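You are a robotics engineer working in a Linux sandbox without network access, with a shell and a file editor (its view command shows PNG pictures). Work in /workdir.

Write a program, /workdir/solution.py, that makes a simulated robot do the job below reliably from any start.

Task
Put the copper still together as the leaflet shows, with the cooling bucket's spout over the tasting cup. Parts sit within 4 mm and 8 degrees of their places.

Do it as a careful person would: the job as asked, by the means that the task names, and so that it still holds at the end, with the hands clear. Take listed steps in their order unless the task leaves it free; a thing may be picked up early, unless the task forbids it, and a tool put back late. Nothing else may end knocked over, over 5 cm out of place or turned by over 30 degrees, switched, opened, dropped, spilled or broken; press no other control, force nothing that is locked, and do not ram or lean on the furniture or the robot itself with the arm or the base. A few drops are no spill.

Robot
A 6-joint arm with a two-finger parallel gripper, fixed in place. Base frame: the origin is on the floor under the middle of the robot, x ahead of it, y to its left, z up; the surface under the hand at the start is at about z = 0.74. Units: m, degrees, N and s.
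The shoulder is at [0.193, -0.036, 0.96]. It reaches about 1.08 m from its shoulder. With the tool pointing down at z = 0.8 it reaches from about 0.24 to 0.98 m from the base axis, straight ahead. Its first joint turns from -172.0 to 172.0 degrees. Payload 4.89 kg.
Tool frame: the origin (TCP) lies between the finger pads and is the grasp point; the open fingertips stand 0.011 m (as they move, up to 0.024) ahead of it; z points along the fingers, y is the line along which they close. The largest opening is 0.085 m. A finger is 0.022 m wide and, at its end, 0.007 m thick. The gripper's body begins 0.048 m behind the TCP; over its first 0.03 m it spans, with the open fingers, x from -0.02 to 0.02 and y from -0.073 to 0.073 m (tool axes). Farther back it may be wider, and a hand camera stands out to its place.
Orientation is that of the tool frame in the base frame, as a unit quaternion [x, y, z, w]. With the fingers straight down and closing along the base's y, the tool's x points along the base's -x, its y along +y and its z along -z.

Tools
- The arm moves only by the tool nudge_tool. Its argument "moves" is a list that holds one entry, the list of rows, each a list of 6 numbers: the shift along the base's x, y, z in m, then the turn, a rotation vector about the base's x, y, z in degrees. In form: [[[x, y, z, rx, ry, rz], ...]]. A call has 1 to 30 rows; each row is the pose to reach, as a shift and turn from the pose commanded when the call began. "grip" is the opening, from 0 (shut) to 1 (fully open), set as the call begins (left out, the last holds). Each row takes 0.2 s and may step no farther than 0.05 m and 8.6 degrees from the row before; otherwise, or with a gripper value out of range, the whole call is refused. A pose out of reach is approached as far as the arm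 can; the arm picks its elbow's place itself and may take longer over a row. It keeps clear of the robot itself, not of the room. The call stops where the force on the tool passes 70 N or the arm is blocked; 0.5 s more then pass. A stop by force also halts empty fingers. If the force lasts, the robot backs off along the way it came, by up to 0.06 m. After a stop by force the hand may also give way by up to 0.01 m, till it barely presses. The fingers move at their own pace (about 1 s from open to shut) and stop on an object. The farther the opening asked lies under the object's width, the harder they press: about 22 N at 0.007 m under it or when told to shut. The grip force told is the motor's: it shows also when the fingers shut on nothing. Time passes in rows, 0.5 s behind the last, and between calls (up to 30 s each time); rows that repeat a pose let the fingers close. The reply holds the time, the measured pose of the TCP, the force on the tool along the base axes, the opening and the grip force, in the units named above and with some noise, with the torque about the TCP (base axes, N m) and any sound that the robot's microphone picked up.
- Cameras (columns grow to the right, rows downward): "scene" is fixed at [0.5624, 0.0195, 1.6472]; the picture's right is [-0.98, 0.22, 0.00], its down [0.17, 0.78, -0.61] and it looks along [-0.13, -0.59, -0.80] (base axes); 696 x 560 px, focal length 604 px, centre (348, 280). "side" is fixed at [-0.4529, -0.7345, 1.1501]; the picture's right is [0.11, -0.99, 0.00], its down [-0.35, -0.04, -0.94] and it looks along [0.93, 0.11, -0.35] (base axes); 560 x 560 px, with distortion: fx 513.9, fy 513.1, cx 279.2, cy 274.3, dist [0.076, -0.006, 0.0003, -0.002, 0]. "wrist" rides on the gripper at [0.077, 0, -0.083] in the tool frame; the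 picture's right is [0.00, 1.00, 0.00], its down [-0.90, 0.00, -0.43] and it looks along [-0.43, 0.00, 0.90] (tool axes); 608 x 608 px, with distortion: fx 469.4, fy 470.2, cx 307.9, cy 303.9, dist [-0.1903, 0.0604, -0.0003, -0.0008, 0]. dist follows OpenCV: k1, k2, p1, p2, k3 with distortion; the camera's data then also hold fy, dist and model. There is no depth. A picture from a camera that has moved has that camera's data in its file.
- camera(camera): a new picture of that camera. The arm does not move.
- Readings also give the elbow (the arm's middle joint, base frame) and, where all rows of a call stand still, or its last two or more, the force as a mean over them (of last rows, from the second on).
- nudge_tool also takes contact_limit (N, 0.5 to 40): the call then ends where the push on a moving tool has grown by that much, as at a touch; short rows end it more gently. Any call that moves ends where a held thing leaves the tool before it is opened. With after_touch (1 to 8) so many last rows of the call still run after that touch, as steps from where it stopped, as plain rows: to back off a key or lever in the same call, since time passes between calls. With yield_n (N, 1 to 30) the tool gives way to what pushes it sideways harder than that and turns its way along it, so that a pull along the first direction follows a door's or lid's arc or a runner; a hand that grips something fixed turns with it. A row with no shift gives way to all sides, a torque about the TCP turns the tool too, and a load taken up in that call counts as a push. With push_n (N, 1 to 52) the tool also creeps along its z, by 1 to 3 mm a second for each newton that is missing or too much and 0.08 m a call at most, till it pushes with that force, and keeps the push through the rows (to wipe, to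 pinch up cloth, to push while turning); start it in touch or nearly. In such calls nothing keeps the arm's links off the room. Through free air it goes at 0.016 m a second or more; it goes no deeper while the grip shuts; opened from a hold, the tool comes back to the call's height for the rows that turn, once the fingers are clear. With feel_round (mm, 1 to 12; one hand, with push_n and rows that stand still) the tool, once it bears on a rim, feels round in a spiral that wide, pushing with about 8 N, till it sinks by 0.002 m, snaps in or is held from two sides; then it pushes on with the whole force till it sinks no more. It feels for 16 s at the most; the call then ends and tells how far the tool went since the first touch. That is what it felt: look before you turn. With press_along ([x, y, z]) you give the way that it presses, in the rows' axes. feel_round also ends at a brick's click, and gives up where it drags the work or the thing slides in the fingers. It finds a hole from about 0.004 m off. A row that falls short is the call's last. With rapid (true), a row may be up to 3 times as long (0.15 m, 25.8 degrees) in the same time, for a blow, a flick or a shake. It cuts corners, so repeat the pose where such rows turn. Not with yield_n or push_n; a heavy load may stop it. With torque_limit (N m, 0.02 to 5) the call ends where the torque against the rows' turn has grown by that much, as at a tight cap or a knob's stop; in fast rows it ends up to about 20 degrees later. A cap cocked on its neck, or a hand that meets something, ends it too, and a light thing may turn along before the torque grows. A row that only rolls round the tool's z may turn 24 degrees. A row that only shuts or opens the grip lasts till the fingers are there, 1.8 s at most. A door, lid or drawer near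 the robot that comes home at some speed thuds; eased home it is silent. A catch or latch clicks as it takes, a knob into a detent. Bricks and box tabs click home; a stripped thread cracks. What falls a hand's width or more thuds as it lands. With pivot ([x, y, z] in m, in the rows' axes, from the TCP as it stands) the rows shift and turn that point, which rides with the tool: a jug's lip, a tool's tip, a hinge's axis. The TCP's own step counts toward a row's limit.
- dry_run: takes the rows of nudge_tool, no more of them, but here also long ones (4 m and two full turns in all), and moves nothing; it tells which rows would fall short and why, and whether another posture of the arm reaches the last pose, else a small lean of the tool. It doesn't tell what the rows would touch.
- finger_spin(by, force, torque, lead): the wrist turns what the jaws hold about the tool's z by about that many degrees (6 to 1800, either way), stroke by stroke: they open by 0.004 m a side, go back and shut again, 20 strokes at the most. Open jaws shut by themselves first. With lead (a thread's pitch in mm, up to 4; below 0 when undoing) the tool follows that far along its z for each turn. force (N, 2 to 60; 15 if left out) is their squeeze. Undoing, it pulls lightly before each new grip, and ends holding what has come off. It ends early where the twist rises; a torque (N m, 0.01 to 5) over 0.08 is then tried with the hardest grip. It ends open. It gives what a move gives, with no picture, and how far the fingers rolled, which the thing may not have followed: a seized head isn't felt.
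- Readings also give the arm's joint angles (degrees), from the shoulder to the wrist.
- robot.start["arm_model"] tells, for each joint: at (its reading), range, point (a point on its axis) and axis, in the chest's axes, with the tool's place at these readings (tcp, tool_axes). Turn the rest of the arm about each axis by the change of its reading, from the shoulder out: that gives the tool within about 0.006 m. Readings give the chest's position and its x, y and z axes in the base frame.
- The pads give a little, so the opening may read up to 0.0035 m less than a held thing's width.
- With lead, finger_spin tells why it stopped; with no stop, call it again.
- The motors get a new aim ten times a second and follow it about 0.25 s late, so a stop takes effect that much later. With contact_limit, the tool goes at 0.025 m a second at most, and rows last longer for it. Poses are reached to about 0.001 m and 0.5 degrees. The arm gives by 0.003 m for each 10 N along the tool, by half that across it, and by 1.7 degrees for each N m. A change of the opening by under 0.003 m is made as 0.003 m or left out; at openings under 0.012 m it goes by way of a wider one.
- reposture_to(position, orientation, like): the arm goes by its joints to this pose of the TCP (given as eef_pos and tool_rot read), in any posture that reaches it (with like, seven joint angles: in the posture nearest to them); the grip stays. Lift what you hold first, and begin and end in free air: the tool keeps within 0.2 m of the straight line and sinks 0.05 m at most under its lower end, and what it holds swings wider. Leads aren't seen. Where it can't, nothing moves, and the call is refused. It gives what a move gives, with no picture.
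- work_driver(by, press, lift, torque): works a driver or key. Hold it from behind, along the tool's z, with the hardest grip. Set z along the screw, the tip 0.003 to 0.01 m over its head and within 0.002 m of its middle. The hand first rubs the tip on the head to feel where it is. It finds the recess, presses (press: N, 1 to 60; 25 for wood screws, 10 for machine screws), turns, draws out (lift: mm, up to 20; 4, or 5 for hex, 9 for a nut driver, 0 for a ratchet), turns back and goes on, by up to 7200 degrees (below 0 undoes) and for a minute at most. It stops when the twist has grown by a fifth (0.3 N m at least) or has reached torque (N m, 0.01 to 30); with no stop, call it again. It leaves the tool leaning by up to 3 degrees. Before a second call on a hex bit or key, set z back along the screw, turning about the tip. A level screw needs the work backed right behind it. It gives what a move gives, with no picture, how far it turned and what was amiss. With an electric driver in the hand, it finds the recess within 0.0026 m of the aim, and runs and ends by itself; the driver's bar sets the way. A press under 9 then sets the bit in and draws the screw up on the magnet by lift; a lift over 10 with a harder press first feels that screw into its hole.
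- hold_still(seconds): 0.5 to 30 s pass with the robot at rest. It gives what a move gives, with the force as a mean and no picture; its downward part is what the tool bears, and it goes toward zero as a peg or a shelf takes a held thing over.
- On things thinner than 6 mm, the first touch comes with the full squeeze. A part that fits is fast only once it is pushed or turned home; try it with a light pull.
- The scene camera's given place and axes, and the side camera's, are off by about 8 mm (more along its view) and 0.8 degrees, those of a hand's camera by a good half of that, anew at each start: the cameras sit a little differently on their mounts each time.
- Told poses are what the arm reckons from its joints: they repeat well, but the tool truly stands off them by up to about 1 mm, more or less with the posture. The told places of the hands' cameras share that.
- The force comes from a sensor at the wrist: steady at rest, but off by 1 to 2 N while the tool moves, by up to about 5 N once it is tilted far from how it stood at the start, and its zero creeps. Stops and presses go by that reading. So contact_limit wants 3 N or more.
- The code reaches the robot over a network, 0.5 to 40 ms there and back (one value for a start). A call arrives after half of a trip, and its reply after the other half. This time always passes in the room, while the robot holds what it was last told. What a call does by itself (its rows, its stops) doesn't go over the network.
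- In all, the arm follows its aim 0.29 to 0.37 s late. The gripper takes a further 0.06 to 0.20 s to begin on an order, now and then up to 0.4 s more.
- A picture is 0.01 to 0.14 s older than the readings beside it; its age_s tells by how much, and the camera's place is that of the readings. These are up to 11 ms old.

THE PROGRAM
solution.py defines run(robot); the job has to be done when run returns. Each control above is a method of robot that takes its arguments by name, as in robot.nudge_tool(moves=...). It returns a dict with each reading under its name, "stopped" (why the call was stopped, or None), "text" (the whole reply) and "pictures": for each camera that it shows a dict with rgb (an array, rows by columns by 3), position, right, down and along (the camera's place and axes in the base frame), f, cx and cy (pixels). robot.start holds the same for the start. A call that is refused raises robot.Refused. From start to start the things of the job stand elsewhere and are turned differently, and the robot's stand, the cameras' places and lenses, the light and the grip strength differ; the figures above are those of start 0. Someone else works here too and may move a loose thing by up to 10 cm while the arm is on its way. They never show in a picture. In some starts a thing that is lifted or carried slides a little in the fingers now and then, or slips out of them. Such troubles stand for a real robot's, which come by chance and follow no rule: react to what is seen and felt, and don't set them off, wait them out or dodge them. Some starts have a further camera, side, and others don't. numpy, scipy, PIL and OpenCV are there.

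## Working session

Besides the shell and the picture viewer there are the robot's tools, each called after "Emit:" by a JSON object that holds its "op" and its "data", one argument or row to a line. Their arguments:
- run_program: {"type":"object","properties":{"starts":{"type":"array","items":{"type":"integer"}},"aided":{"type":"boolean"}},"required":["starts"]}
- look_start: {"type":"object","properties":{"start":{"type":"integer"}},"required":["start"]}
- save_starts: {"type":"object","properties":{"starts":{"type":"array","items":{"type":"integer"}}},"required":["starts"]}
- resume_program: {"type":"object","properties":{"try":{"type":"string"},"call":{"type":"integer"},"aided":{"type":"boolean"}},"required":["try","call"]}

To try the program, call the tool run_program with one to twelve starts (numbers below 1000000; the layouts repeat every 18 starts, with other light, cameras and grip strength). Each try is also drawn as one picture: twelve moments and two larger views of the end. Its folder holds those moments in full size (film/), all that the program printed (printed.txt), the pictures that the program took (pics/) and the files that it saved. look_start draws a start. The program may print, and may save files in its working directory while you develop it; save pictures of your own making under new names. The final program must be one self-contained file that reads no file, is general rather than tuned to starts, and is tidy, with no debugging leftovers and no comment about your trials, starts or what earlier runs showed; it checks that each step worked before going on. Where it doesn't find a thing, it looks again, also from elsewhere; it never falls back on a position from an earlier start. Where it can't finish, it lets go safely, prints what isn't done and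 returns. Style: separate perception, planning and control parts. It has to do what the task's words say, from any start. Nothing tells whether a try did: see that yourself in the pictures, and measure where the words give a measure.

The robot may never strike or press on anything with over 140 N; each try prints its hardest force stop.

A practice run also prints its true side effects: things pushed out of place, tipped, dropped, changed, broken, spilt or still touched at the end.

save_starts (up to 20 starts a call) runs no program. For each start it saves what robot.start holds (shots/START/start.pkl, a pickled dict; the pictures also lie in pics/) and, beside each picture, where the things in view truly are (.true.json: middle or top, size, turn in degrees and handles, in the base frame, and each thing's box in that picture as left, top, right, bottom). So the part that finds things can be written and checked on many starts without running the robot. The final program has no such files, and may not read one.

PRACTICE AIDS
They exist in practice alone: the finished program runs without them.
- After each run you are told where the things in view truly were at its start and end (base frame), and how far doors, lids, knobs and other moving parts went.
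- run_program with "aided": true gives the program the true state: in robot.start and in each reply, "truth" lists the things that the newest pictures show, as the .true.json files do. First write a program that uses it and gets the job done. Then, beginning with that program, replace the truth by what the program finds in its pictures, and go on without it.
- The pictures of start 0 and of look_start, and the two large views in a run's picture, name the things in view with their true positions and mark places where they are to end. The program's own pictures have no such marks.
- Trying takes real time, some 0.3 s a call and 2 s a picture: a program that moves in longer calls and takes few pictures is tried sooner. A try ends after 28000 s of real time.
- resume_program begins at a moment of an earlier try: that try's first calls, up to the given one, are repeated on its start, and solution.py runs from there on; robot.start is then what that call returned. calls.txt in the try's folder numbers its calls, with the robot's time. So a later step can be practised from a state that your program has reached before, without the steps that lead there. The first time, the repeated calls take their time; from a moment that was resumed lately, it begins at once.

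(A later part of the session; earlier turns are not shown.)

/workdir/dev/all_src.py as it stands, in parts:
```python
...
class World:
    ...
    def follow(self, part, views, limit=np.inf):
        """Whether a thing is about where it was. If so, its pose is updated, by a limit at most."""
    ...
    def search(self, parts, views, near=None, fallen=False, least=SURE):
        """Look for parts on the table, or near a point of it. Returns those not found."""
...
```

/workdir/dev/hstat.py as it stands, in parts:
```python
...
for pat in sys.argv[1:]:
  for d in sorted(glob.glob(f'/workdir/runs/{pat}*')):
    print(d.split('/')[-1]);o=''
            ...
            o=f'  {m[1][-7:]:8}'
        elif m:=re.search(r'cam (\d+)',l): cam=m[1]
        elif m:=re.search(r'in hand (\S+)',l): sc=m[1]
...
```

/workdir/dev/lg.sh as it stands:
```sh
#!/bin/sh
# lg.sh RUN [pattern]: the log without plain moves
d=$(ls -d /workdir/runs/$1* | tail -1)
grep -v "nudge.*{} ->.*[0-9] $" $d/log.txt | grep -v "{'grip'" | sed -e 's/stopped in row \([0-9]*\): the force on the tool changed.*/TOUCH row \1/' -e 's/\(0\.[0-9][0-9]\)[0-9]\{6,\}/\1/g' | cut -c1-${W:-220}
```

Emit:
{"op": "run_program", "data": {
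  "starts": [11,12,13,14],
  "aided": true
}}

```text
start 11: the program ran to its end; ended at 1187 s after 473 calls; force stops 0; side effects: none; picture: runs/018_start11/film.png
truly, at the start (base frame, m): still base middle [0.56, -0.128, 0.79], turned -1.0 degrees; spirit burner middle [0.568, 0.006, 0.754], turned -9.0 degrees; wick holder middle [0.732, -0.527, 0.754], turned -57.0 degrees; tasting cup middle [0.758, -0.262, 0.76], turned 59.0 degrees; iron trivet middle [0.695, 0.067, 0.775], turned -17.0 degrees; copper boiler middle [0.78, -0.085, 0.79], turned -100.0 degrees; copper dome middle [0.931, 0.008, 0.778], turned -67.0 degrees; cooling bucket middle [0.536, -0.579, 0.782], turned -49.0 degrees; copper coil middle [0.578, -0.305, 0.792], turned -163.0 degrees; swan neck pipe middle [0.785, -0.427, 0.792], turned -90.0 degrees; thermometer middle [0.699, -0.458, 0.755], turned 81.0 degrees
truly, at the end (base frame, m): still base middle [0.56, -0.128, 0.79], turned -1.0 degrees; spirit burner middle [0.496, -0.116, 0.774], turned -5.0 degrees; wick holder middle [0.496, -0.116, 0.792], turned -56.0 degrees; tasting cup middle [0.64, -0.176, 0.78], turned 0.0 degrees; iron trivet middle [0.495, -0.113, 0.795], turned -1.0 degrees; copper boiler middle [0.843, 0.025, 0.793], turned -158.0 degrees; copper dome middle [0.935, 0.008, 0.778], turned -66.0 degrees; cooling bucket middle [0.536, -0.579, 0.782], turned -49.0 degrees; copper coil middle [0.578, -0.305, 0.792], turned -163.0 degrees; swan neck pipe middle [0.785, -0.427, 0.792], turned -90.0 degrees; thermometer middle [0.699, -0.458, 0.755], turned 81.0 degrees
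truly, parts that move: sixth red game bead slides from 0 (shut) to 228 (open) mm: 0 at the start, 0 to 0 on the way, 0 at the end; fifth red game bead slides from 0 (shut) to 228 (open) mm: 0 at the start, 0 to 0 on the way, 0 at the end
inject boiler [ 0.586 -0.122  0.879]
Step 5: injected.
Stopped: there is no way to take the wick holder.
Not in place: wick holder, boiler, dome, cooling bucket, coil, swan neck, thermometer.

start 12: the program ran to its end; ended at 1430 s after 598 calls; force stops 0; side effects: none; picture: runs/018_start12/film.png
truly, at the start (base frame, m): still base middle [0.546, -0.297, 0.79], turned -38.0 degrees; spirit burner middle [0.928, -0.221, 0.754], turned -48.0 degrees; wick holder middle [0.702, -0.51, 0.754], turned -52.0 degrees; tasting cup middle [0.443, -0.394, 0.76], turned -34.0 degrees; iron trivet middle [0.718, -0.159, 0.775], turned -129.0 degrees; copper boiler middle [0.882, -0.385, 0.79], turned -37.0 degrees; copper dome middle [1.055, -0.104, 0.778], turned 123.0 degrees; cooling bucket middle [0.368, -0.614, 0.782], turned 142.0 degrees; copper coil middle [0.359, -0.758, 0.792], turned -143.0 degrees; swan neck pipe middle [0.562, -0.611, 0.792], turned -137.0 degrees; thermometer middle [0.538, -0.697, 0.755], turned -37.0 degrees; pipe stand middle [0.529, -0.642, 0.769], turned -137.0 degrees
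truly, at the end (base frame, m): still base middle [0.546, -0.297, 0.79], turned -38.0 degrees; spirit burner middle [0.502, -0.248, 0.774], turned -53.0 degrees; wick holder middle [0.502, -0.248, 0.792], turned -166.0 degrees; tasting cup middle [0.581, -0.384, 0.78], turned -100.0 degrees; iron trivet middle [0.503, -0.252, 0.795], turned -158.0 degrees; copper boiler middle [0.501, -0.249, 0.872], turned -72.0 degrees; copper dome middle [0.501, -0.249, 0.946], turned 92.0 degrees; cooling bucket middle [0.606, -0.349, 0.875], turned -37.0 degrees; copper coil middle [0.616, -0.337, 0.896], turned -38.0 degrees; swan neck pipe middle [0.558, -0.292, 0.975], turned -37.0 degrees; thermometer middle [0.501, -0.249, 1.009], turned -49.0 degrees
truly, parts that move: sixth cream game bead slides from 0 (shut) to 228 (open) mm: 0 at the start, 0 to 0 on the way, 0 at the end; fifth cream game bead slides from 0 (shut) to 228 (open) mm: 0 at the start, 0 to 0 on the way, 0 at the end; fourth cream game bead slides from 0 (shut) to 228 (open) mm: 0 at the start, 0 to 0 on the way, 0 at the end; third red game bead slides from 0 (shut) to 228 (open) mm: 0 at the start, 0 to 0 on the way, 0 at the end
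inject spirit burner [ 0.927 -0.221  0.781]
Step 1: injected.
inject wick holder [ 0.701 -0.507  0.88 ]
Step 3: injected.
inject boiler [ 0.852 -0.381  0.88 ]
Step 5: injected.
Step 7: the cooling bucket wasn't there.
inject coil [ 0.361 -0.754  0.881]
Step 8: injected.
inject thermometer [ 0.538 -0.697  0.78 ]
Step 10: injected.
The still is assembled.

start 13: the program ran to its end; ended at 1558 s after 623 calls; force stops 0; side effects: st pot was dropped, not set down; st bucket was dropped, not set down; st burner was dropped, not set down; picture: runs/018_start13/film.png
truly, at the start (base frame, m): still base middle [0.512, -0.289, 0.79], turned 139.0 degrees; spirit burner middle [0.717, -0.1, 0.754], turned -157.0 degrees; wick holder middle [0.467, -0.442, 0.754], turned 63.0 degrees; tasting cup middle [0.404, -0.421, 0.76], turned -163.0 degrees; iron trivet middle [0.735, -0.251, 0.775], turned 81.0 degrees; copper boiler middle [0.96, -0.381, 0.79], turned -61.0 degrees; copper dome middle [0.629, -0.171, 0.778], turned 132.0 degrees; cooling bucket middle [0.303, -0.31, 0.782], turned -156.0 degrees; copper coil middle [0.607, -0.507, 0.792], turned -28.0 degrees; swan neck pipe middle [0.482, -0.594, 0.792], turned -131.0 degrees; thermometer middle [0.471, -0.714, 0.755], turned 140.0 degrees
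truly, at the end (base frame, m): still base middle [0.512, -0.289, 0.79], turned 139.0 degrees; spirit burner middle [0.553, -0.341, 0.774], turned -144.0 degrees; wick holder middle [0.553, -0.34, 0.792], turned 62.0 degrees; tasting cup middle [0.482, -0.202, 0.78], turned -147.0 degrees; iron trivet middle [0.551, -0.337, 0.795], turned 19.0 degrees; copper boiler middle [0.552, -0.341, 0.872], turned -167.0 degrees; copper dome middle [0.553, -0.341, 0.946], turned 131.0 degrees; cooling bucket middle [0.454, -0.233, 0.875], turned 138.0 degrees; copper coil middle [0.443, -0.246, 0.896], turned -42.0 degrees; swan neck pipe middle [0.499, -0.295, 0.975], turned 139.0 degrees; thermometer middle [0.553, -0.341, 1.009], turned 146.0 degrees
truly, parts that move: sixth cream game bead slides from 0 (shut) to 228 (open) mm: 0 at the start, 0 to 0 on the way, 0 at the end; fifth cream game bead slides from 0 (shut) to 228 (open) mm: 0 at the start, 0 to 0 on the way, 0 at the end; fifth red game bead slides from 0 (shut) to 228 (open) mm: 0 at the start, 0 to 0 on the way, 0 at the end; fourth cream game bead slides from 0 (shut) to 228 (open) mm: 0 at the start, 0 to 0 on the way, 0 at the end
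inject spirit burner [ 0.632 -0.254  0.88 ]
Step 1: injected.
inject tasting cup [ 0.425 -0.389  0.88 ]
Step 2: injected.
inject boiler [ 0.868 -0.386  0.88 ]
Step 5: injected.
inject cooling bucket [ 0.328 -0.317  0.861]
Step 7: injected.
inject coil [ 0.606 -0.505  0.78 ]
Step 8: injected.
The still is assembled.

start 14: the program ran to its end; ended at 1384 s after 565 calls; force stops 0; side effects: st dome was dropped, not set down; st coil was dropped, not set down; st neck was dropped, not set down; picture: runs/018_start14/film.png
truly, at the start (base frame, m): still base middle [0.53, -0.357, 0.79], turned 147.0 degrees; spirit burner middle [0.733, -0.027, 0.754], turned 130.0 degrees; wick holder middle [0.318, -0.639, 0.754], turned 58.0 degrees; tasting cup middle [0.427, -0.469, 0.76], turned -98.0 degrees; iron trivet middle [0.587, -0.152, 0.775], turned -144.0 degrees; copper boiler middle [0.803, -0.305, 0.79], turned 151.0 degrees; copper dome middle [0.978, -0.234, 0.778], turned 103.0 degrees; cooling bucket middle [0.73, -0.482, 0.782], turned 117.0 degrees; copper coil middle [0.388, -0.577, 0.792], turned 29.0 degrees; swan neck pipe middle [0.465, -0.644, 0.792], turned -131.0 degrees; thermometer middle [0.357, -0.45, 0.755], turned 19.0 degrees
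truly, at the end (base frame, m): still base middle [0.53, -0.357, 0.79], turned 147.0 degrees; spirit burner middle [0.579, -0.403, 0.774], turned 134.0 degrees; wick holder middle [0.579, -0.403, 0.792], turned 63.0 degrees; tasting cup middle [0.488, -0.274, 0.78], turned -161.0 degrees; iron trivet middle [0.577, -0.405, 0.795], turned 147.0 degrees; copper boiler middle [0.579, -0.403, 0.872], turned 146.0 degrees; copper dome middle [0.578, -0.403, 0.946], turned -24.0 degrees; cooling bucket middle [0.465, -0.31, 0.875], turned 148.0 degrees; copper coil middle [0.457, -0.324, 0.896], turned 57.0 degrees; swan neck pipe middle [0.518, -0.364, 0.975], turned 147.0 degrees; thermometer middle [0.578, -0.403, 1.009], turned 39.0 degrees
inject spirit burner [ 0.615 -0.355  0.861]
Step 1: injected.
inject dome [ 0.882 -0.288  0.895]
Step 6: injected.
inject coil [ 0.449 -0.394  0.934]
Step 8: injected.
inject swan neck [ 0.564 -0.523  0.922]
Step 9: injected.
The still is assembled.
```

```bash
cd /workdir; W=210 dev/lg.sh 018_start11 | sed -n '/INJECT/,$p' | grep -v "   cam " | head -80
```

```text
[176 t391 c68] INJECT boiler (585.8,-122.2,879.4 y-14.7 t0.3)
[178 t394 c68] fetch raised Mishap('injected') 
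[178 t394 c68] recover 
[180 t398 c68] find boiler 
[189 t423 c76] pick_out boiler    => 0.24 (583.5,-106.6,890.1 y2.8 t148.6)
[199 t462 c79] examine boiler  => False 0.36 boiler (569.5,-108.2,896.4 y48.9 t151.8) err[4.3, 1.2, -26.8] truth(y-101.0 t15 z[0.818, 0.947])
[208 t494 c90] pick_out boiler    => 0.18 (585.3,-105.6,886.8 y4.6 t149.0)
[208 t494 c90] survey  
[243 t574 c104] pick_out boiler    => 0.26 (556.1,-116.4,877.0 y123.3 t126.4)
[252 t614 c107] examine boiler  => False 0.35 boiler (556.6,-114.2,888.7 y98.0 t138.6) err[6.2, -0.9, -25.7] truth(y-101.0 t15 z[0.818, 0.947])
[252 t614 c107] survey  
[277 t663 c115] pick_out boiler    => 0.15 (609.3,-134.6,840.3 y3.6 t180.0)
[277 t663 c115] find boiler  => boiler MISSING
[277 t663 c115] follow tasting cup  => False 0.00 tasting  (639.6,-176.8,760.0 y-0.4 t0.0) err[-0.4, -0.8, 0.2] truth(y0.0 t0 z[0.76, 0.8])
[277 t663 c115] confirm tasting cup
[281 t680 c116] follow still base  => False 0.01 still ba (560.1,-128.8,740.0 y-0.4 t0.0) err[0.1, -0.5, -0.0] truth(y-1.0 t0 z[0.74, 0.84])
[288 t708 c117] follow still base  => False 0.34 still ba (560.1,-128.8,740.0 y-0.4 t0.0) err[0.1, -0.5, -0.0] truth(y-1.0 t0 z[0.74, 0.84])
[288 t708 c117] confirm tasting cup => True tasting  (639.9,-176.6,760.0 y-0.4 t0.0) err[-0.1, -0.6, 0.2] truth(y0.0 t0 z[0.76, 0.8]) seat (639.7,-175.4,760.0 y-0.4 t0.0)
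[288 t708 c117] check_still 
[300 t749 c119] follow still base  => True 0.45 still ba (559.8,-129.7,740.0 y-0.5 t0.0) err[-0.2, -1.4, -0.0] truth(y-1.0 t0 z[0.74, 0.84])
[300 t749 c119] confirm tasting cup
[304 t762 c120] follow still base  => False 0.39 still ba (559.8,-129.7,740.0 y-0.5 t0.0) err[-0.2, -1.4, -0.0] truth(y-1.0 t0 z[0.74, 0.84])
[304 t762 c120] confirm tasting cup => True tasting  (639.7,-177.4,760.0 y-0.5 t0.0) err[-0.3, -1.4, 0.2] truth(y0.0 t0 z[0.76, 0.8]) seat (639.4,-176.3,760.0 y-0.5 t0.0)
[304 t762 c120] confirm wick holder
[308 t772 c121] follow still base  => True 0.49 still ba (560.3,-129.4,740.0 y-0.5 t0.0) err[0.3, -1.1, -0.0] truth(y-1.0 t0 z[0.74, 0.84])
[313 t786 c122] follow still base  => True 0.61 still ba (560.3,-129.0,740.0 y-0.5 t0.0) err[0.3, -0.7, -0.0] truth(y-1.0 t0 z[0.74, 0.84])
[313 t786 c124] examine wick holder  => False 0.09 wick hol (495.4,-117.0,777.9 y49.8 t0.8) err[-0.4, -0.9, 0.4] truth(y-56.0 t0 z[0.778, 0.807])
[313 t786 c124] relocate wick holder
[313 t786 c124] find wick holder 
[321 t813 c127] pick_out wick holder    => 0.00 
[330 t845 c130] pick_out wick holder    => 0.00 
[330 t845 c130] survey  
[367 t924 c139] pick_out wick holder    => 0.23 (483.0,-100.7,769.0 y-10.3 t180.0)
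[375 t954 c141] examine wick holder  => False 0.04 wick hol (485.3,-97.2,769.0 y-5.3 t135.2) err[-4.6, 10.6, -32.3] truth(y-56.0 t0 z[0.778, 0.807])
[375 t954 c141] survey  
[399 t1000 c147] pick_out wick holder    => 0.02 (690.3,-73.8,744.7 y39.1 t61.5)
[399 t1000 c147] find wick holder  => wick holder MISSING
[399 t1000 c147] confirm wick holder => False wick holder MISSING seat (495.6,-116.6,777.7 y-0.5 t0.0)
[399 t1000 c148] confirm trivet
[402 t1010 c148] follow still base  => True 0.80 still ba (560.4,-129.2,740.0 y-0.5 t0.0) err[0.4, -0.9, -0.0] truth(y-1.0 t0 z[0.74, 0.84])
[402 t1010 c148] confirm trivet => True trivet (494.9,-117.1,760.0 y-0.6 t0.0) err[0.2, -0.3, -0.0] truth(y-1.0 t0 z[0.76, 0.83]) seat (495.5,-116.7,760.0 y-0.5 t0.0)
[402 t1010 c148] fetch wick holder
[402 t1010 c148] find wick holder
[402 t1010 c148] survey  
[438 t1081 c156] pick_out wick holder    => 0.01 (914.0,-210.9,751.0 y152.2 t90.0)
[438 t1081 c156] survey  
[463 t1132 c163] pick_out wick holder    => 0.59 (515.1,-113.8,782.0 y84.4 t142.6)
[472 t1167 c165] examine wick holder  => True 0.46 wick hol (514.1,-118.4,782.0 y57.7 t142.6) err[10.4, -7.1, -20.7] truth(y-56.0 t0 z[0.778, 0.807])
[472 t1167 c165] find wick holder => wick hol (514.1,-118.4,782.0 y57.7 t142.6) err[10.4, -7.1, -20.7] truth(y-56.0 t0 z[0.778, 0.807])
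[472 t1167 c176] choose_hold wick holder => None
[472 t1167 c176] fetch raised Stuck('there is no way to take the wick holder') 
[472 t1167 c176] unload 
[472 t1167 c176] stand_clear 
[473 t1187 c176] END
```

View /workdir/runs/018_start11/film.png

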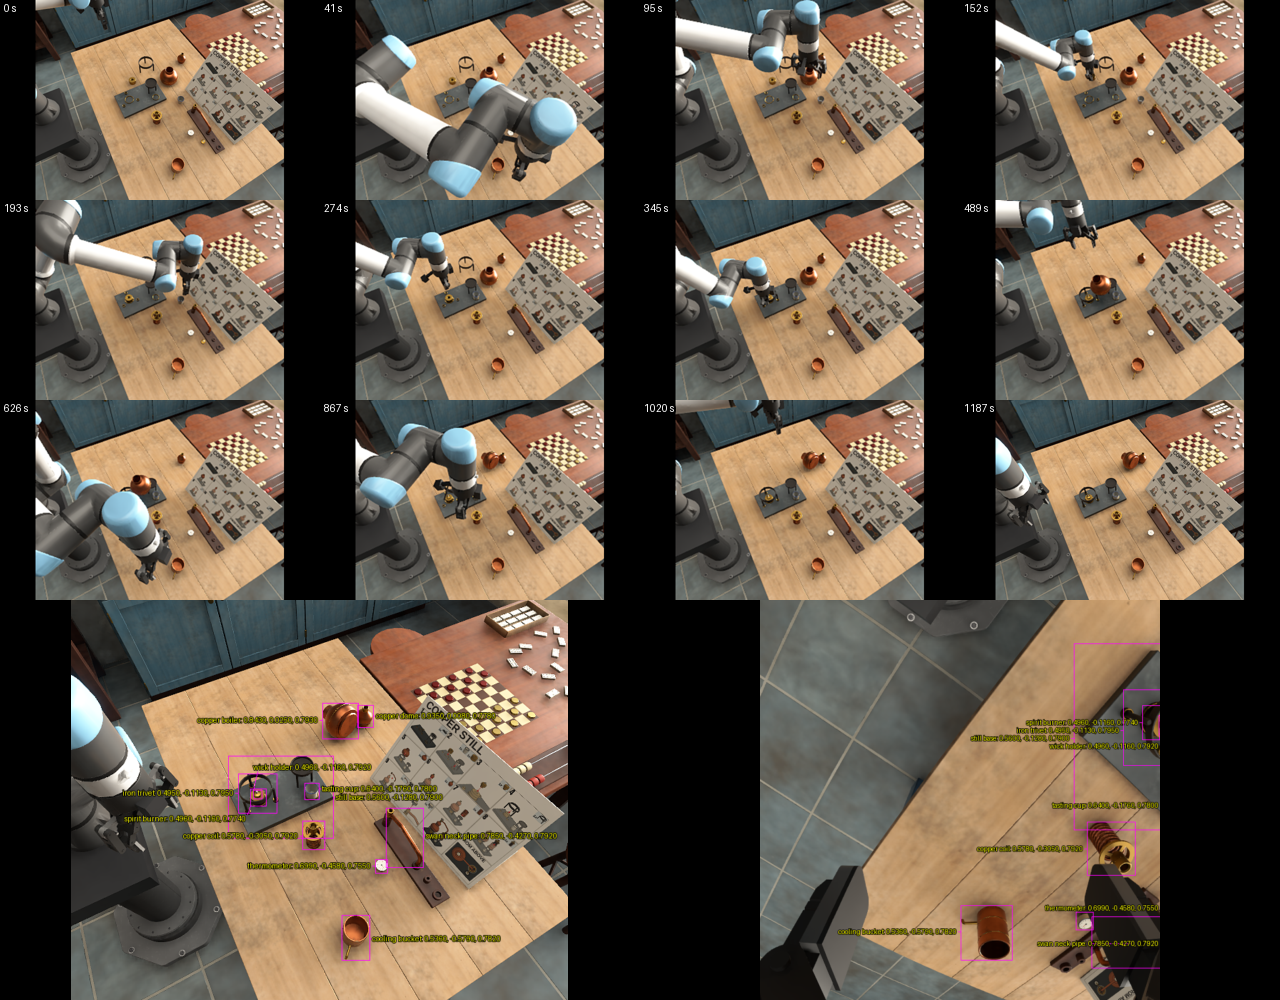

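```bash
cd /workdir && for d in runs/0{08,09,10,11,13,14,16,17,18}*; do [ -f $d/log.txt ] && grep -B8 "left the tool" $d/log.txt | grep -v "cam\|in hand" | grep -B3 "left the tool" | sed -e "s|^|${d#runs/} |" | cut -c1-190; done 2>/dev/null | grep -v "follow\|look " | head -50; W=210 dev/lg.sh 018_start11 | sed -n '/INJECT/,$p' | grep "cam " | awk '{print $1,$NF}' | tr '\n' ' '
```

```text
010_start0 [57 t152 c52] measure_load 
010_start0 [57 t152 c53] measure_load  => 0.8916679724298585 hold (0.4,-0.4,33.1 y149.9 t179.4) part (745.3,-313.2,781.2 y0.1 t0.8) err[0.5, 1.7, 1.2] truth(y110.0 t0 z[0.78, 0.808])
010_start0 [57 t152 c53] seat 
010_start0 [58 t154 c53]     nudge 6 [0.0, 0.0, 80.0, 0.0, 0.0, 0.0] {} -> [0.746, -0.3139, 0.8938] F [0.0, 0.2, -0.5] M [-0.02, 0.01, 0.0] g 0.0333 0.1 stopped in row 6: the held thing left
010_start0 [58 t154 c53] seat raised Mishap('stopped in row 6: the held thing left the tool; the commanded pose is now the measured one')
010_start0 --
010_start0 [78 t201 c57] measure_load 
010_start0 [78 t201 c57] measure_load  => 0.9098977320819888 hold (0.2,-0.2,33.4 y150.4 t179.0) part (753.0,-259.5,781.0 y-0.0 t0.8) err[0.1, 1.4, 1.0] truth(y116.0 t0 z[0.78, 0.808])
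010_start0 [78 t201 c57] seat 
010_start0 [79 t203 c58]     nudge 6 [0.0, -0.0, 80.0, -0.0, -0.0, 0.0] {} -> [0.7535, -0.2596, 0.8942] F [0.0, 0.3, 0.2] M [-0.03, 0.0, 0.0] g 0.0333 0.1 stopped in row 6: the held thing le
010_start0 [79 t203 c58] seat raised Mishap('stopped in row 6: the held thing left the tool; the commanded pose is now the measured one')
011_start3 [224 t521 c96] measure_load 
011_start3 [224 t521 c97] measure_load  => 0.941665869184383 hold (1.1,0.6,67.9 y-149.5 t179.5) part (355.9,-258.1,782.6 y-111.4 t0.2) err[0.0, 0.8, 2.1] truth(y-111.0 t0 z[0.78, 0.865])
011_start3 [224 t521 c97] seat 
011_start3 [225 t523 c97]     nudge 8 [0.0, -0.0, 120.0, -0.0, -0.0, 0.0] {} -> [0.3559, -0.2589, 0.944] F [0.4, -0.9, -0.8] M [0.11, 0.05, 0.02] g 0.0479 0.1 stopped in row 5: the held thin
011_start3 [225 t523 c97] seat raised Mishap('stopped in row 5: the held thing left the tool; the commanded pose is now the measured one')
013_start3 [196 t452 c69] seat 
013_start3 [196 t452 c69] choose_goal 
013_start3 [196 t452 c69] choose_goal  => part (591.0,-315.2,908.2 y-18.9 t0.0) tool (584.2,-310.5,992.1 y145.6 t149.4)
013_start3 [197 t453 c70]     nudge 7 [0.0, -0.0, 100.0, -0.0, -0.0, -0.0] {} -> [0.9837, -0.3682, 0.9295] F [0.3, -2.0, -1.7] M [0.2, -0.08, 0.13] g 0.0115 0.1 stopped in row 4: the held th
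013_start3 [197 t453 c70] seat raised Mishap('stopped in row 4: the held thing left the tool; the commanded pose is now the measured one')
013_start3 [197 t453 c70] fit_in raised Mishap('stopped in row 4: the held thing left the tool; the commanded pose is now the measured one')
013_start3 --
013_start3 [250 t566 c80] choose_goal 
013_start3 [250 t566 c80] choose_goal  => part (655.2,-443.6,833.0 y-63.9 t0.0) tool (656.1,-444.8,900.8 y132.2 t179.8)
013_start3 [251 t569 c81]     nudge 8 [0.0, 0.0, 120.0, -0.0, -0.0, -0.0] {} -> [0.3551, -0.2585, 0.9704] F [0.4, -0.8, -2.2] M [0.08, 0.06, 0.02] g 0.0577 24.8 
013_start3 [252 t571 c81]     nudge 21 [301.0, -186.3, 0.5, 0.3, -0.1, 47.6] {} -> [0.4404, -0.3339, 0.9705] F [0.4, -0.1, -0.6] M [-0.02, 0.06, 0.03] g 0.0484 0.0 stopped in row 8: the held
013_start3 [252 t571 c81] seat raised Mishap('stopped in row 8: the held thing left the tool; the commanded pose is now the measured one')
013_start3 [252 t571 c81] fit_in raised Mishap('stopped in row 8: the held thing left the tool; the commanded pose is now the measured one')
017_start10 [80 t241 c48]     nudge 3 [0.4, 0.1, -4.8, 0.0, 0.1, 0.1] {} -> [0.7124, -0.0593, 0.8151] F [-0.4, 0.1, -0.1] M [-0.04, -0.05, 0.01] g 0.0544 0.0 
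017_start10 [81 t245 c48]     nudge 15 [-0.1, 0.2, -40.2, 0.0, 0.1, -0.1] {'contact_limit': 4} -> [0.7119, -0.0591, 0.7749] F [-0.6, 0.3, -0.6] M [-0.06, -0.09, 0.01] g 0.0544 0.0 
017_start10 [82 t246 c48]     nudge 3 [0.0, 0.0, 0.0, 0.0, 0.0, 0.0] {'grip': 0.31764705882352945} -> [0.712, -0.0591, 0.7752] F [-0.3, 0.0, 0.1] M [-0.08, -0.08, 0.01] g 0.042 35.9 
017_start10 [83 t249 c48]     nudge 12 [0.0, 0.0, 40.0, 0.0, 0.0, 0.0] {'contact_limit': 15} -> [0.7122, -0.059, 0.8147] F [-0.3, 0.1, -0.7] M [-0.03, -0.04, -0.01] g 0.0272 0.0 stopped in r
017_start10 --
017_start10 [261 t638 c75]     nudge 3 [-0.6, 0.4, -4.6, 0.3, 0.1, -0.2] {} -> [0.8253, -0.1852, 0.8662] F [-0.5, 0.4, -0.6] M [-0.05, -0.06, -0.01] g 0.0328 0.1 
017_start10 [262 t641 c75]     nudge 15 [0.4, 0.1, -40.1, -0.2, -0.1, 0.3] {'contact_limit': 4} -> [0.8265, -0.1849, 0.8265] F [-0.2, 0.3, -1.1] M [-0.06, -0.02, 0.0] g 0.0328 0.1 
017_start10 [263 t643 c75]     nudge 3 [0.0, 0.0, 0.0, 0.0, 0.0, 0.0] {'grip': 0.06352941176470586} -> [0.8265, -0.1849, 0.8266] F [-0.5, 0.3, -0.6] M [-0.04, -0.07, -0.01] g 0.0207 36.0 
017_start10 [264 t645 c75]     nudge 12 [0.0, 0.0, 40.0, 0.0, 0.0, 0.0] {'contact_limit': 15} -> [0.8259, -0.1851, 0.848] F [-0.7, 0.2, -1.2] M [-0.05, -0.08, -0.03] g 0.0056 0.0 stopped in 
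[184 61 [187 62 [189 63 [193 64 [196 65 [199 66 [202 67 [205 68 [208 69 [211 70 [213 71 [215 72 [217 73 [219 74 [221 75 [223 76 [225 77 [227 78 [229 79 [231 80 [233 81 [235 82 [237 83 [239 84 [241 85 [243 86 [246 87 [249 88 [252 89 [255 90 [257 91 [259 92 [261 93 [263 94 [265 95 [267 96 [269 97 [271 98 [273 99 [275 100 [277 101 [278 102 [281 103 [284 104 [288 105 [292 106 [294 107 [297 108 [300 109 [301 110 [304 111 [305 112 [308 113 [311 114 [313 115 [315 116 [318 117 [321 118 [324 119 [327 120 [330 121 [333 122 [335 123 [337 124 [339 125 [341 126 [343 127 [345 128 [347 129 [349 130 [351 131 [353 132 [355 133 [357 134 [359 135 [362 136 [364 137 [367 138 [369 139 [372 140 [375 141 [379 142 [381 143 [383 144 [385 145 [387 146 [389 147 [391 148 [393 149 [395 150 [397 151 [399 152 [400 153 [402 154 [404 155 [406 156 [408 157 [410 158 [412 159 [414 160 [416 161 [418 162 [420 163 [422 164 [424 165 [427 166 [430 167 [432 168 [434 169 [436 170 [438 171 [440 172 [442 173 [444 174 [446 175 [448 176 [450 177 [452 178 [454 179 [456 180 [458 181 [460 182 [463 183 [466 184 [469 185 [472 186 
```

```bash
cd /workdir && for k in 12 13 14; do echo == $k; W=200 dev/lg.sh 018_start$k | sed -n '/INJECT/,$p' | grep "INJECT\|pick_out\|examine\|choose_rest\|raised Mis.*\|confirm.*False\|survey\|choose_hold.*t[1-9][0-9]*\.[0-9])$" | grep -v "fetch raised\|take raised" | cut -d' ' -f1,4-; done
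```

```text
== 12
[54 INJECT spirit burner (927.3,-220.8,780.8 y9.1 t0.8)
[66 pick_out spirit burner    => 0.91 (926.3,-221.2,740.0 y9.1 t0.0)
[75 examine spirit burner  => True 0.94 spirit b (926.6,-220.9,740.0 y9.1 t0.0) err[-0.4, 0.1, 0.0] truth(y-50.0 t0 z[0.74, 0.768])
[145 INJECT wick holder (700.6,-507.0,879.9 y-10.7 t0.4)
[156 pick_out wick holder    => 0.71 (746.1,-450.3,751.0 y-39.8 t90.0)
[163 examine wick holder  => True 0.70 wick hol (746.1,-450.7,751.0 y-40.5 t90.0) err[0.3, 1.2, -0.0] truth(y-41.0 t90 z[0.738, 0.764])
[163 choose_hold wick holder => wick holder w22 tool (727.4,-474.2,768.6 y-132.6 t149.8) part (746.1,-450.7,751.0 y-40.5 t90.0)
[175 choose_rest   => part (750.7,56.9,744.7 y-100.0 t61.5) tool (736.4,46.8,775.7 y-149.1 t177.6)
[191 examine wick holder  => True 0.70 wick hol (750.3,56.1,744.5 y-100.1 t61.5) err[0.5, -0.0, -0.2] truth(y-63.0 t63 z[0.734, 0.77])
[191 choose_hold wick holder => wick holder w22 tool (726.6,40.7,770.3 y-149.7 t158.4) part (750.3,56.1,744.5 y-100.1 t61.5)
[264 INJECT boiler (852.3,-380.9,880.1 y-8.2 t0.1)
[275 pick_out boiler    => 0.86 (835.3,-352.3,740.0 y-4.8 t0.0)
[284 examine boiler  => True 0.84 boiler (835.9,-352.5,740.0 y-4.8 t0.0) err[-0.1, -0.5, 0.1] truth(y-69.0 t0 z[0.74, 0.84])
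[361 pick_out cooling bucket    => 0.84 (434.7,-585.4,740.0 y142.0 t0.0)
[371 examine cooling bucket  => True 0.84 cooling  (435.4,-585.4,740.0 y142.2 t0.0) err[0.2, 0.1, 0.5] truth(y142.0 t0 z[0.74, 0.825])
[371 reach_for raised Mishap("the cooling bucket wasn't there") 
[413 INJECT coil (361.2,-754.1,881.2 y57.0 t1.0)
[426 pick_out coil    => 0.75 (392.4,-806.9,759.6 y-99.6 t83.4)
[433 examine coil  => True 0.74 coil (392.2,-806.7,761.7 y-176.9 t84.6) err[-0.6, 1.6, 2.8] truth(y68.0 t84 z[0.721, 0.811])
[433 choose_hold coil => coil w40 tool (448.1,-809.5,785.4 y152.1 t143.6) part (392.2,-806.7,761.7 y-176.9 t84.6)
[446 choose_rest   => part (320.0,-610.0,740.0 y120.0 t0.0) tool (320.1,-591.1,798.3 y90.0 t119.6)
[464 examine coil  => True 0.84 coil (319.8,-613.4,739.9 y153.4 t0.2) err[-0.0, 0.5, 0.5] truth(y-27.0 t0 z[0.74, 0.845])
[534 INJECT thermometer (537.9,-696.9,780.2 y8.3 t0.5)
[548 pick_out thermometer    => 0.77 (537.5,-696.0,740.0 y-6.0 t0.0)
[558 examine thermometer  => True 0.70 thermome (537.7,-695.8,740.0 y-6.0 t0.0) err[-0.3, 0.2, 0.1] truth(y-48.0 t0 z[0.74, 0.77])
== 13
[60 INJECT spirit burner (632.2,-253.8,879.9 y-8.2 t0.5)
[74 pick_out spirit burner    => 0.93 (681.9,-183.8,740.0 y-6.1 t0.0)
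[84 examine spirit burner  => True 0.90 spirit b (682.1,-183.9,740.0 y-6.1 t0.0) err[0.1, 0.1, 0.0] truth(y-140.0 t0 z[0.74, 0.768])
[125 INJECT tasting cup (424.8,-389.0,880.1 y-19.9 t0.9)
[139 pick_out tasting cup    => 0.93 (417.4,-386.4,780.4 y-0.6 t180.0)
[149 examine tasting cup  => True 0.92 tasting  (417.4,-386.3,780.4 y-0.6 t180.0) err[-6.6, 1.7, -139.8] truth(y-172.0 t1 z[0.879, 0.92])
[161 choose_hold tasting cup => tasting cup w34 tool (420.5,-398.3,771.6 y104.4 t130.0) part (417.4,-386.3,780.4 y-0.6 t180.0)
[173 choose_rest   => part (660.9,-3.8,755.6 y73.6 t84.9) tool (666.1,-6.5,769.7 y159.2 t136.3)
[192 examine tasting cup  => True 0.80 tasting  (659.8,-4.0,755.6 y73.8 t84.3) err[0.5, -1.8, 2.2] truth(y-92.0 t85 z[0.733, 0.782])
[192 choose_hold tasting cup => tasting cup w38 tool (694.9,-16.3,773.6 y164.5 t145.5) part (659.8,-4.0,755.6 y73.8 t84.3)
[296 INJECT boiler (868.4,-385.9,879.8 y-17.9 t0.1)
[307 pick_out boiler    => 0.81 (919.5,-307.1,812.8 y-76.4 t121.3)
[315 examine boiler  => True 0.69 boiler (919.3,-306.9,812.2 y-41.6 t119.1) err[-8.7, -6.2, 10.1] truth(y-21.0 t121 z[0.692, 0.882])
[322 pick_out leaflet    => 0.52 (617.0,-617.4,740.0 y-135.9 t0.0)
[329 choose_hold boiler => boiler w49 tool (971.0,-231.8,781.8 y-125.4 t148.1) part (919.3,-306.9,812.2 y-41.6 t119.1)
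[399 INJECT cooling bucket (327.9,-316.8,861.5 y-164.0 t0.5)
[413 pick_out cooling bucket    => 0.89 (258.5,-366.0,768.5 y-26.2 t90.0)
[423 examine cooling bucket  => True 0.88 cooling  (258.5,-366.0,769.9 y-25.7 t90.3) err[1.4, -1.6, 7.6] truth(y-26.0 t90 z[0.716, 0.808])
[440 choose_hold cooling bucket => cooling bucket w57 tool (224.7,-435.2,775.4 y60.3 t129.7) part (258.5,-366.0,769.9 y-25.7 t90.3)
[485 INJECT coil (605.5,-505.1,780.2 y61.7 t1.7)
[499 pick_out coil    => 0.90 (606.4,-506.6,740.0 y-32.4 t0.0)
[509 examine coil  => True 0.84 coil (606.3,-506.6,740.0 y-33.0 t0.0) err[0.3, 0.4, 0.6] truth(y-33.0 t0 z[0.74, 0.845])
== 14
[58 INJECT spirit burner (614.7,-354.7,860.6 y-17.8 t0.1)
[71 pick_out spirit burner    => 0.32 (614.0,-325.3,769.2 y100.5 t66.7)
[81 examine spirit burner  => False 0.26 spirit b (614.9,-324.2,769.2 y96.4 t66.7) err[1.0, 0.1, 1.0] truth(y138.0 t0 z[0.76, 0.788])
[90 pick_out spirit burner    => 0.82 (622.4,-335.4,760.0 y46.6 t0.2)
[100 examine spirit burner  => True 0.89 spirit b (622.2,-335.2,760.0 y46.6 t0.2) err[0.2, -0.3, -0.0] truth(y138.0 t0 z[0.76, 0.788])
[257 INJECT dome (881.8,-287.5,895.0 y-10.0 t0.3)
[269 pick_out dome    => 0.79 (906.2,-168.2,761.9 y-45.7 t78.8)
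[278 examine dome  => True 0.83 dome (905.8,-168.6,763.7 y-43.9 t81.4) err[-1.5, -2.0, -0.6] truth(y117.0 t81 z[0.731, 0.807])
[278 choose_hold dome => dome w20 tool (920.3,-90.8,783.4 y-114.3 t145.3) part (905.8,-168.6,763.7 y-43.9 t81.4)
[349 INJECT coil (449.3,-394.3,934.4 y48.9 t0.3)
[363 pick_out coil    => 0.76 (435.5,-440.3,759.6 y-33.1 t83.4)
[375 examine coil  => True 0.71 coil (435.8,-440.2,761.8 y-22.7 t84.3) err[-2.3, 0.9, 2.4] truth(y-22.0 t84 z[0.721, 0.812])
[386 choose_hold coil => coil w20 tool (382.9,-528.9,783.0 y67.8 t135.3) part (435.8,-440.2,761.8 y-22.7 t84.3)
[430 INJECT swan neck (564.1,-522.5,922.4 y-159.6 t0.4)
[443 pick_out swan neck    => 0.89 (624.6,-451.7,748.6 y-154.8 t90.0)
[455 examine swan neck  => True 0.85 swan nec (624.5,-451.4,748.6 y-154.7 t90.0) err[0.4, -0.1, 0.6] truth(y-155.0 t90 z[0.737, 0.758])
[465 choose_hold swan neck => swan neck w11 tool (589.7,-547.4,768.2 y-164.7 t178.8) part (624.5,-451.4,748.6 y-154.7 t90.0)
[477 choose_rest   => part (620.6,-245.9,748.6 y13.8 t90.0) tool (674.0,-159.1,767.3 y4.4 t177.7)
[496 examine swan neck  => True 0.81 swan nec (620.0,-245.8,749.4 y13.3 t89.8) err[-0.8, -1.8, 1.6] truth(y14.0 t90 z[0.737, 0.758])
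[496 choose_hold swan neck => swan neck w11 tool (750.5,-166.0,765.2 y-75.4 t130.2) part (620.0,-245.8,749.4 y13.3 t89.8)
```

```bash
cd /workdir && cat > dev/fstat.py <<'EOF'
# fstat.py RUN..: lowest scores of follow() when the thing truly was there (by truth) / highest when not
import sys,re,glob,collections
S=collections.defaultdict(list)
for pat in sys.argv[1:]:
  for d in sorted(glob.glob(f'/workdir/runs/{pat}*')):
    ctx=''
    for l in open(d+'/log.txt'):
        if m:=re.search(r'cam (\d+)',l): cam=m[1]
        elif m:=re.search(r'\] (reach_for|seat|confirm|check_still|take_stock|find) (?!raised)(?!.*=>)',l): ctx=m[1]
        elif m:=re.search(r'\] (follow|sits) (.*?) +=> (\w+) (\S+) .*err\[(.*?)\]',l):
            e=max(abs(float(x)) for x in m[5].split(',')[:2]);s=-1 if m[4]=='None' else float(m[4])
            S[m[1],ctx if m[1]=='follow' else '',m[2],e<10].append((round(s,2),d[-11:].replace('_start','_').split('/')[-1]+':'+cam))
for k in sorted(S):
    v=sorted(S[k],reverse=not k[3]);print(*k,len(v),'med',v[len(v)//2][0],*[f'{a}@{b}' for a,b in v[:4]])
EOF
python3 dev/fstat.py 017 018
```

```text
follow check_still still base True 13 med 0.88 0.46@018_11:109 0.77@017_9:114 0.84@017_8:118 0.84@018_12:178
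follow confirm still base True 83 med 0.89 0.02@018_11:103 0.35@018_11:105 0.39@018_11:111 0.5@018_11:113
follow find leaflet False 1 med 0.12 0.12@018_13:93
follow find leaflet True 1 med 0.55 0.55@018_13:99
follow find tasting cup True 1 med 0.01 0.01@018_11:101
follow reach_for boiler True 20 med 0.88 0.49@018_13:101 0.62@018_13:100 0.81@017_9:58 0.82@017_9:57
follow reach_for coil True 22 med 0.82 0.65@018_12:134 0.68@018_12:133 0.7@017_9:84 0.71@018_12:125
follow reach_for cooling bucket False 1 med 0.0 0.0@018_12:108
follow reach_for cooling bucket True 17 med 0.83 0.71@017_7:76 0.75@017_9:76 0.77@018_12:116 0.8@017_8:80
follow reach_for dome True 18 med 0.85 0.76@017_7:67 0.77@017_9:67 0.79@017_8:71 0.79@018_14:91
follow reach_for spirit burner False 1 med 0.0 0.0@017_10:22
follow reach_for spirit burner True 25 med 0.93 0.81@018_14:37 0.84@017_9:21 0.85@017_8:22 0.87@017_9:22
follow reach_for swan neck True 18 med 0.93 0.84@017_10:117 0.88@017_8:97 0.88@017_9:94 0.88@018_12:148
follow reach_for tasting cup True 20 med 0.74 0.55@017_9:31 0.63@017_8:31 0.64@017_10:47 0.67@018_11:32
follow reach_for thermometer True 16 med 0.8 0.59@018_13:178 0.74@017_9:103 0.76@017_7:103 0.77@018_13:177
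follow reach_for trivet True 16 med 0.83 0.74@017_9:48 0.75@017_9:49 0.76@018_11:50 0.77@018_12:71
follow reach_for wick holder True 20 med 0.88 0.74@017_9:40 0.81@017_9:39 0.82@017_8:43 0.83@018_12:56
follow seat boiler True 14 med 0.89 0.33@018_14:95 0.55@018_14:94 0.82@017_9:70 0.85@018_12:102
follow seat coil True 14 med 0.76 -1@017_10:121 -1@017_10:122 -1@017_8:101 -1@017_8:102
follow seat cooling bucket True 14 med 0.58 0.52@017_10:113 0.54@017_8:93 0.55@018_12:144 0.55@018_13:164
follow seat dome True 14 med -1 -1@017_7:97 -1@017_7:98 -1@017_9:97 -1@017_9:98
follow seat spirit burner True 16 med 0.75 0.64@017_7:44 0.67@017_9:44 0.7@017_10:60 0.7@018_13:72
follow seat still base True 150 med 0.87 -1@017_8:111 -1@017_8:39 -1@017_8:65 -1@017_8:66
follow seat swan neck True 14 med 0.85 0.57@018_12:171 0.62@018_12:170 0.67@017_8:111 0.69@017_8:110
follow seat trivet True 14 med -1 -1@017_10:78 -1@017_7:61 -1@017_7:62 -1@017_8:66
follow take_stock still base True 8 med 0.88 0.82@017_7:20 0.83@018_14:20 0.84@017_9:20 0.85@018_11:21
```

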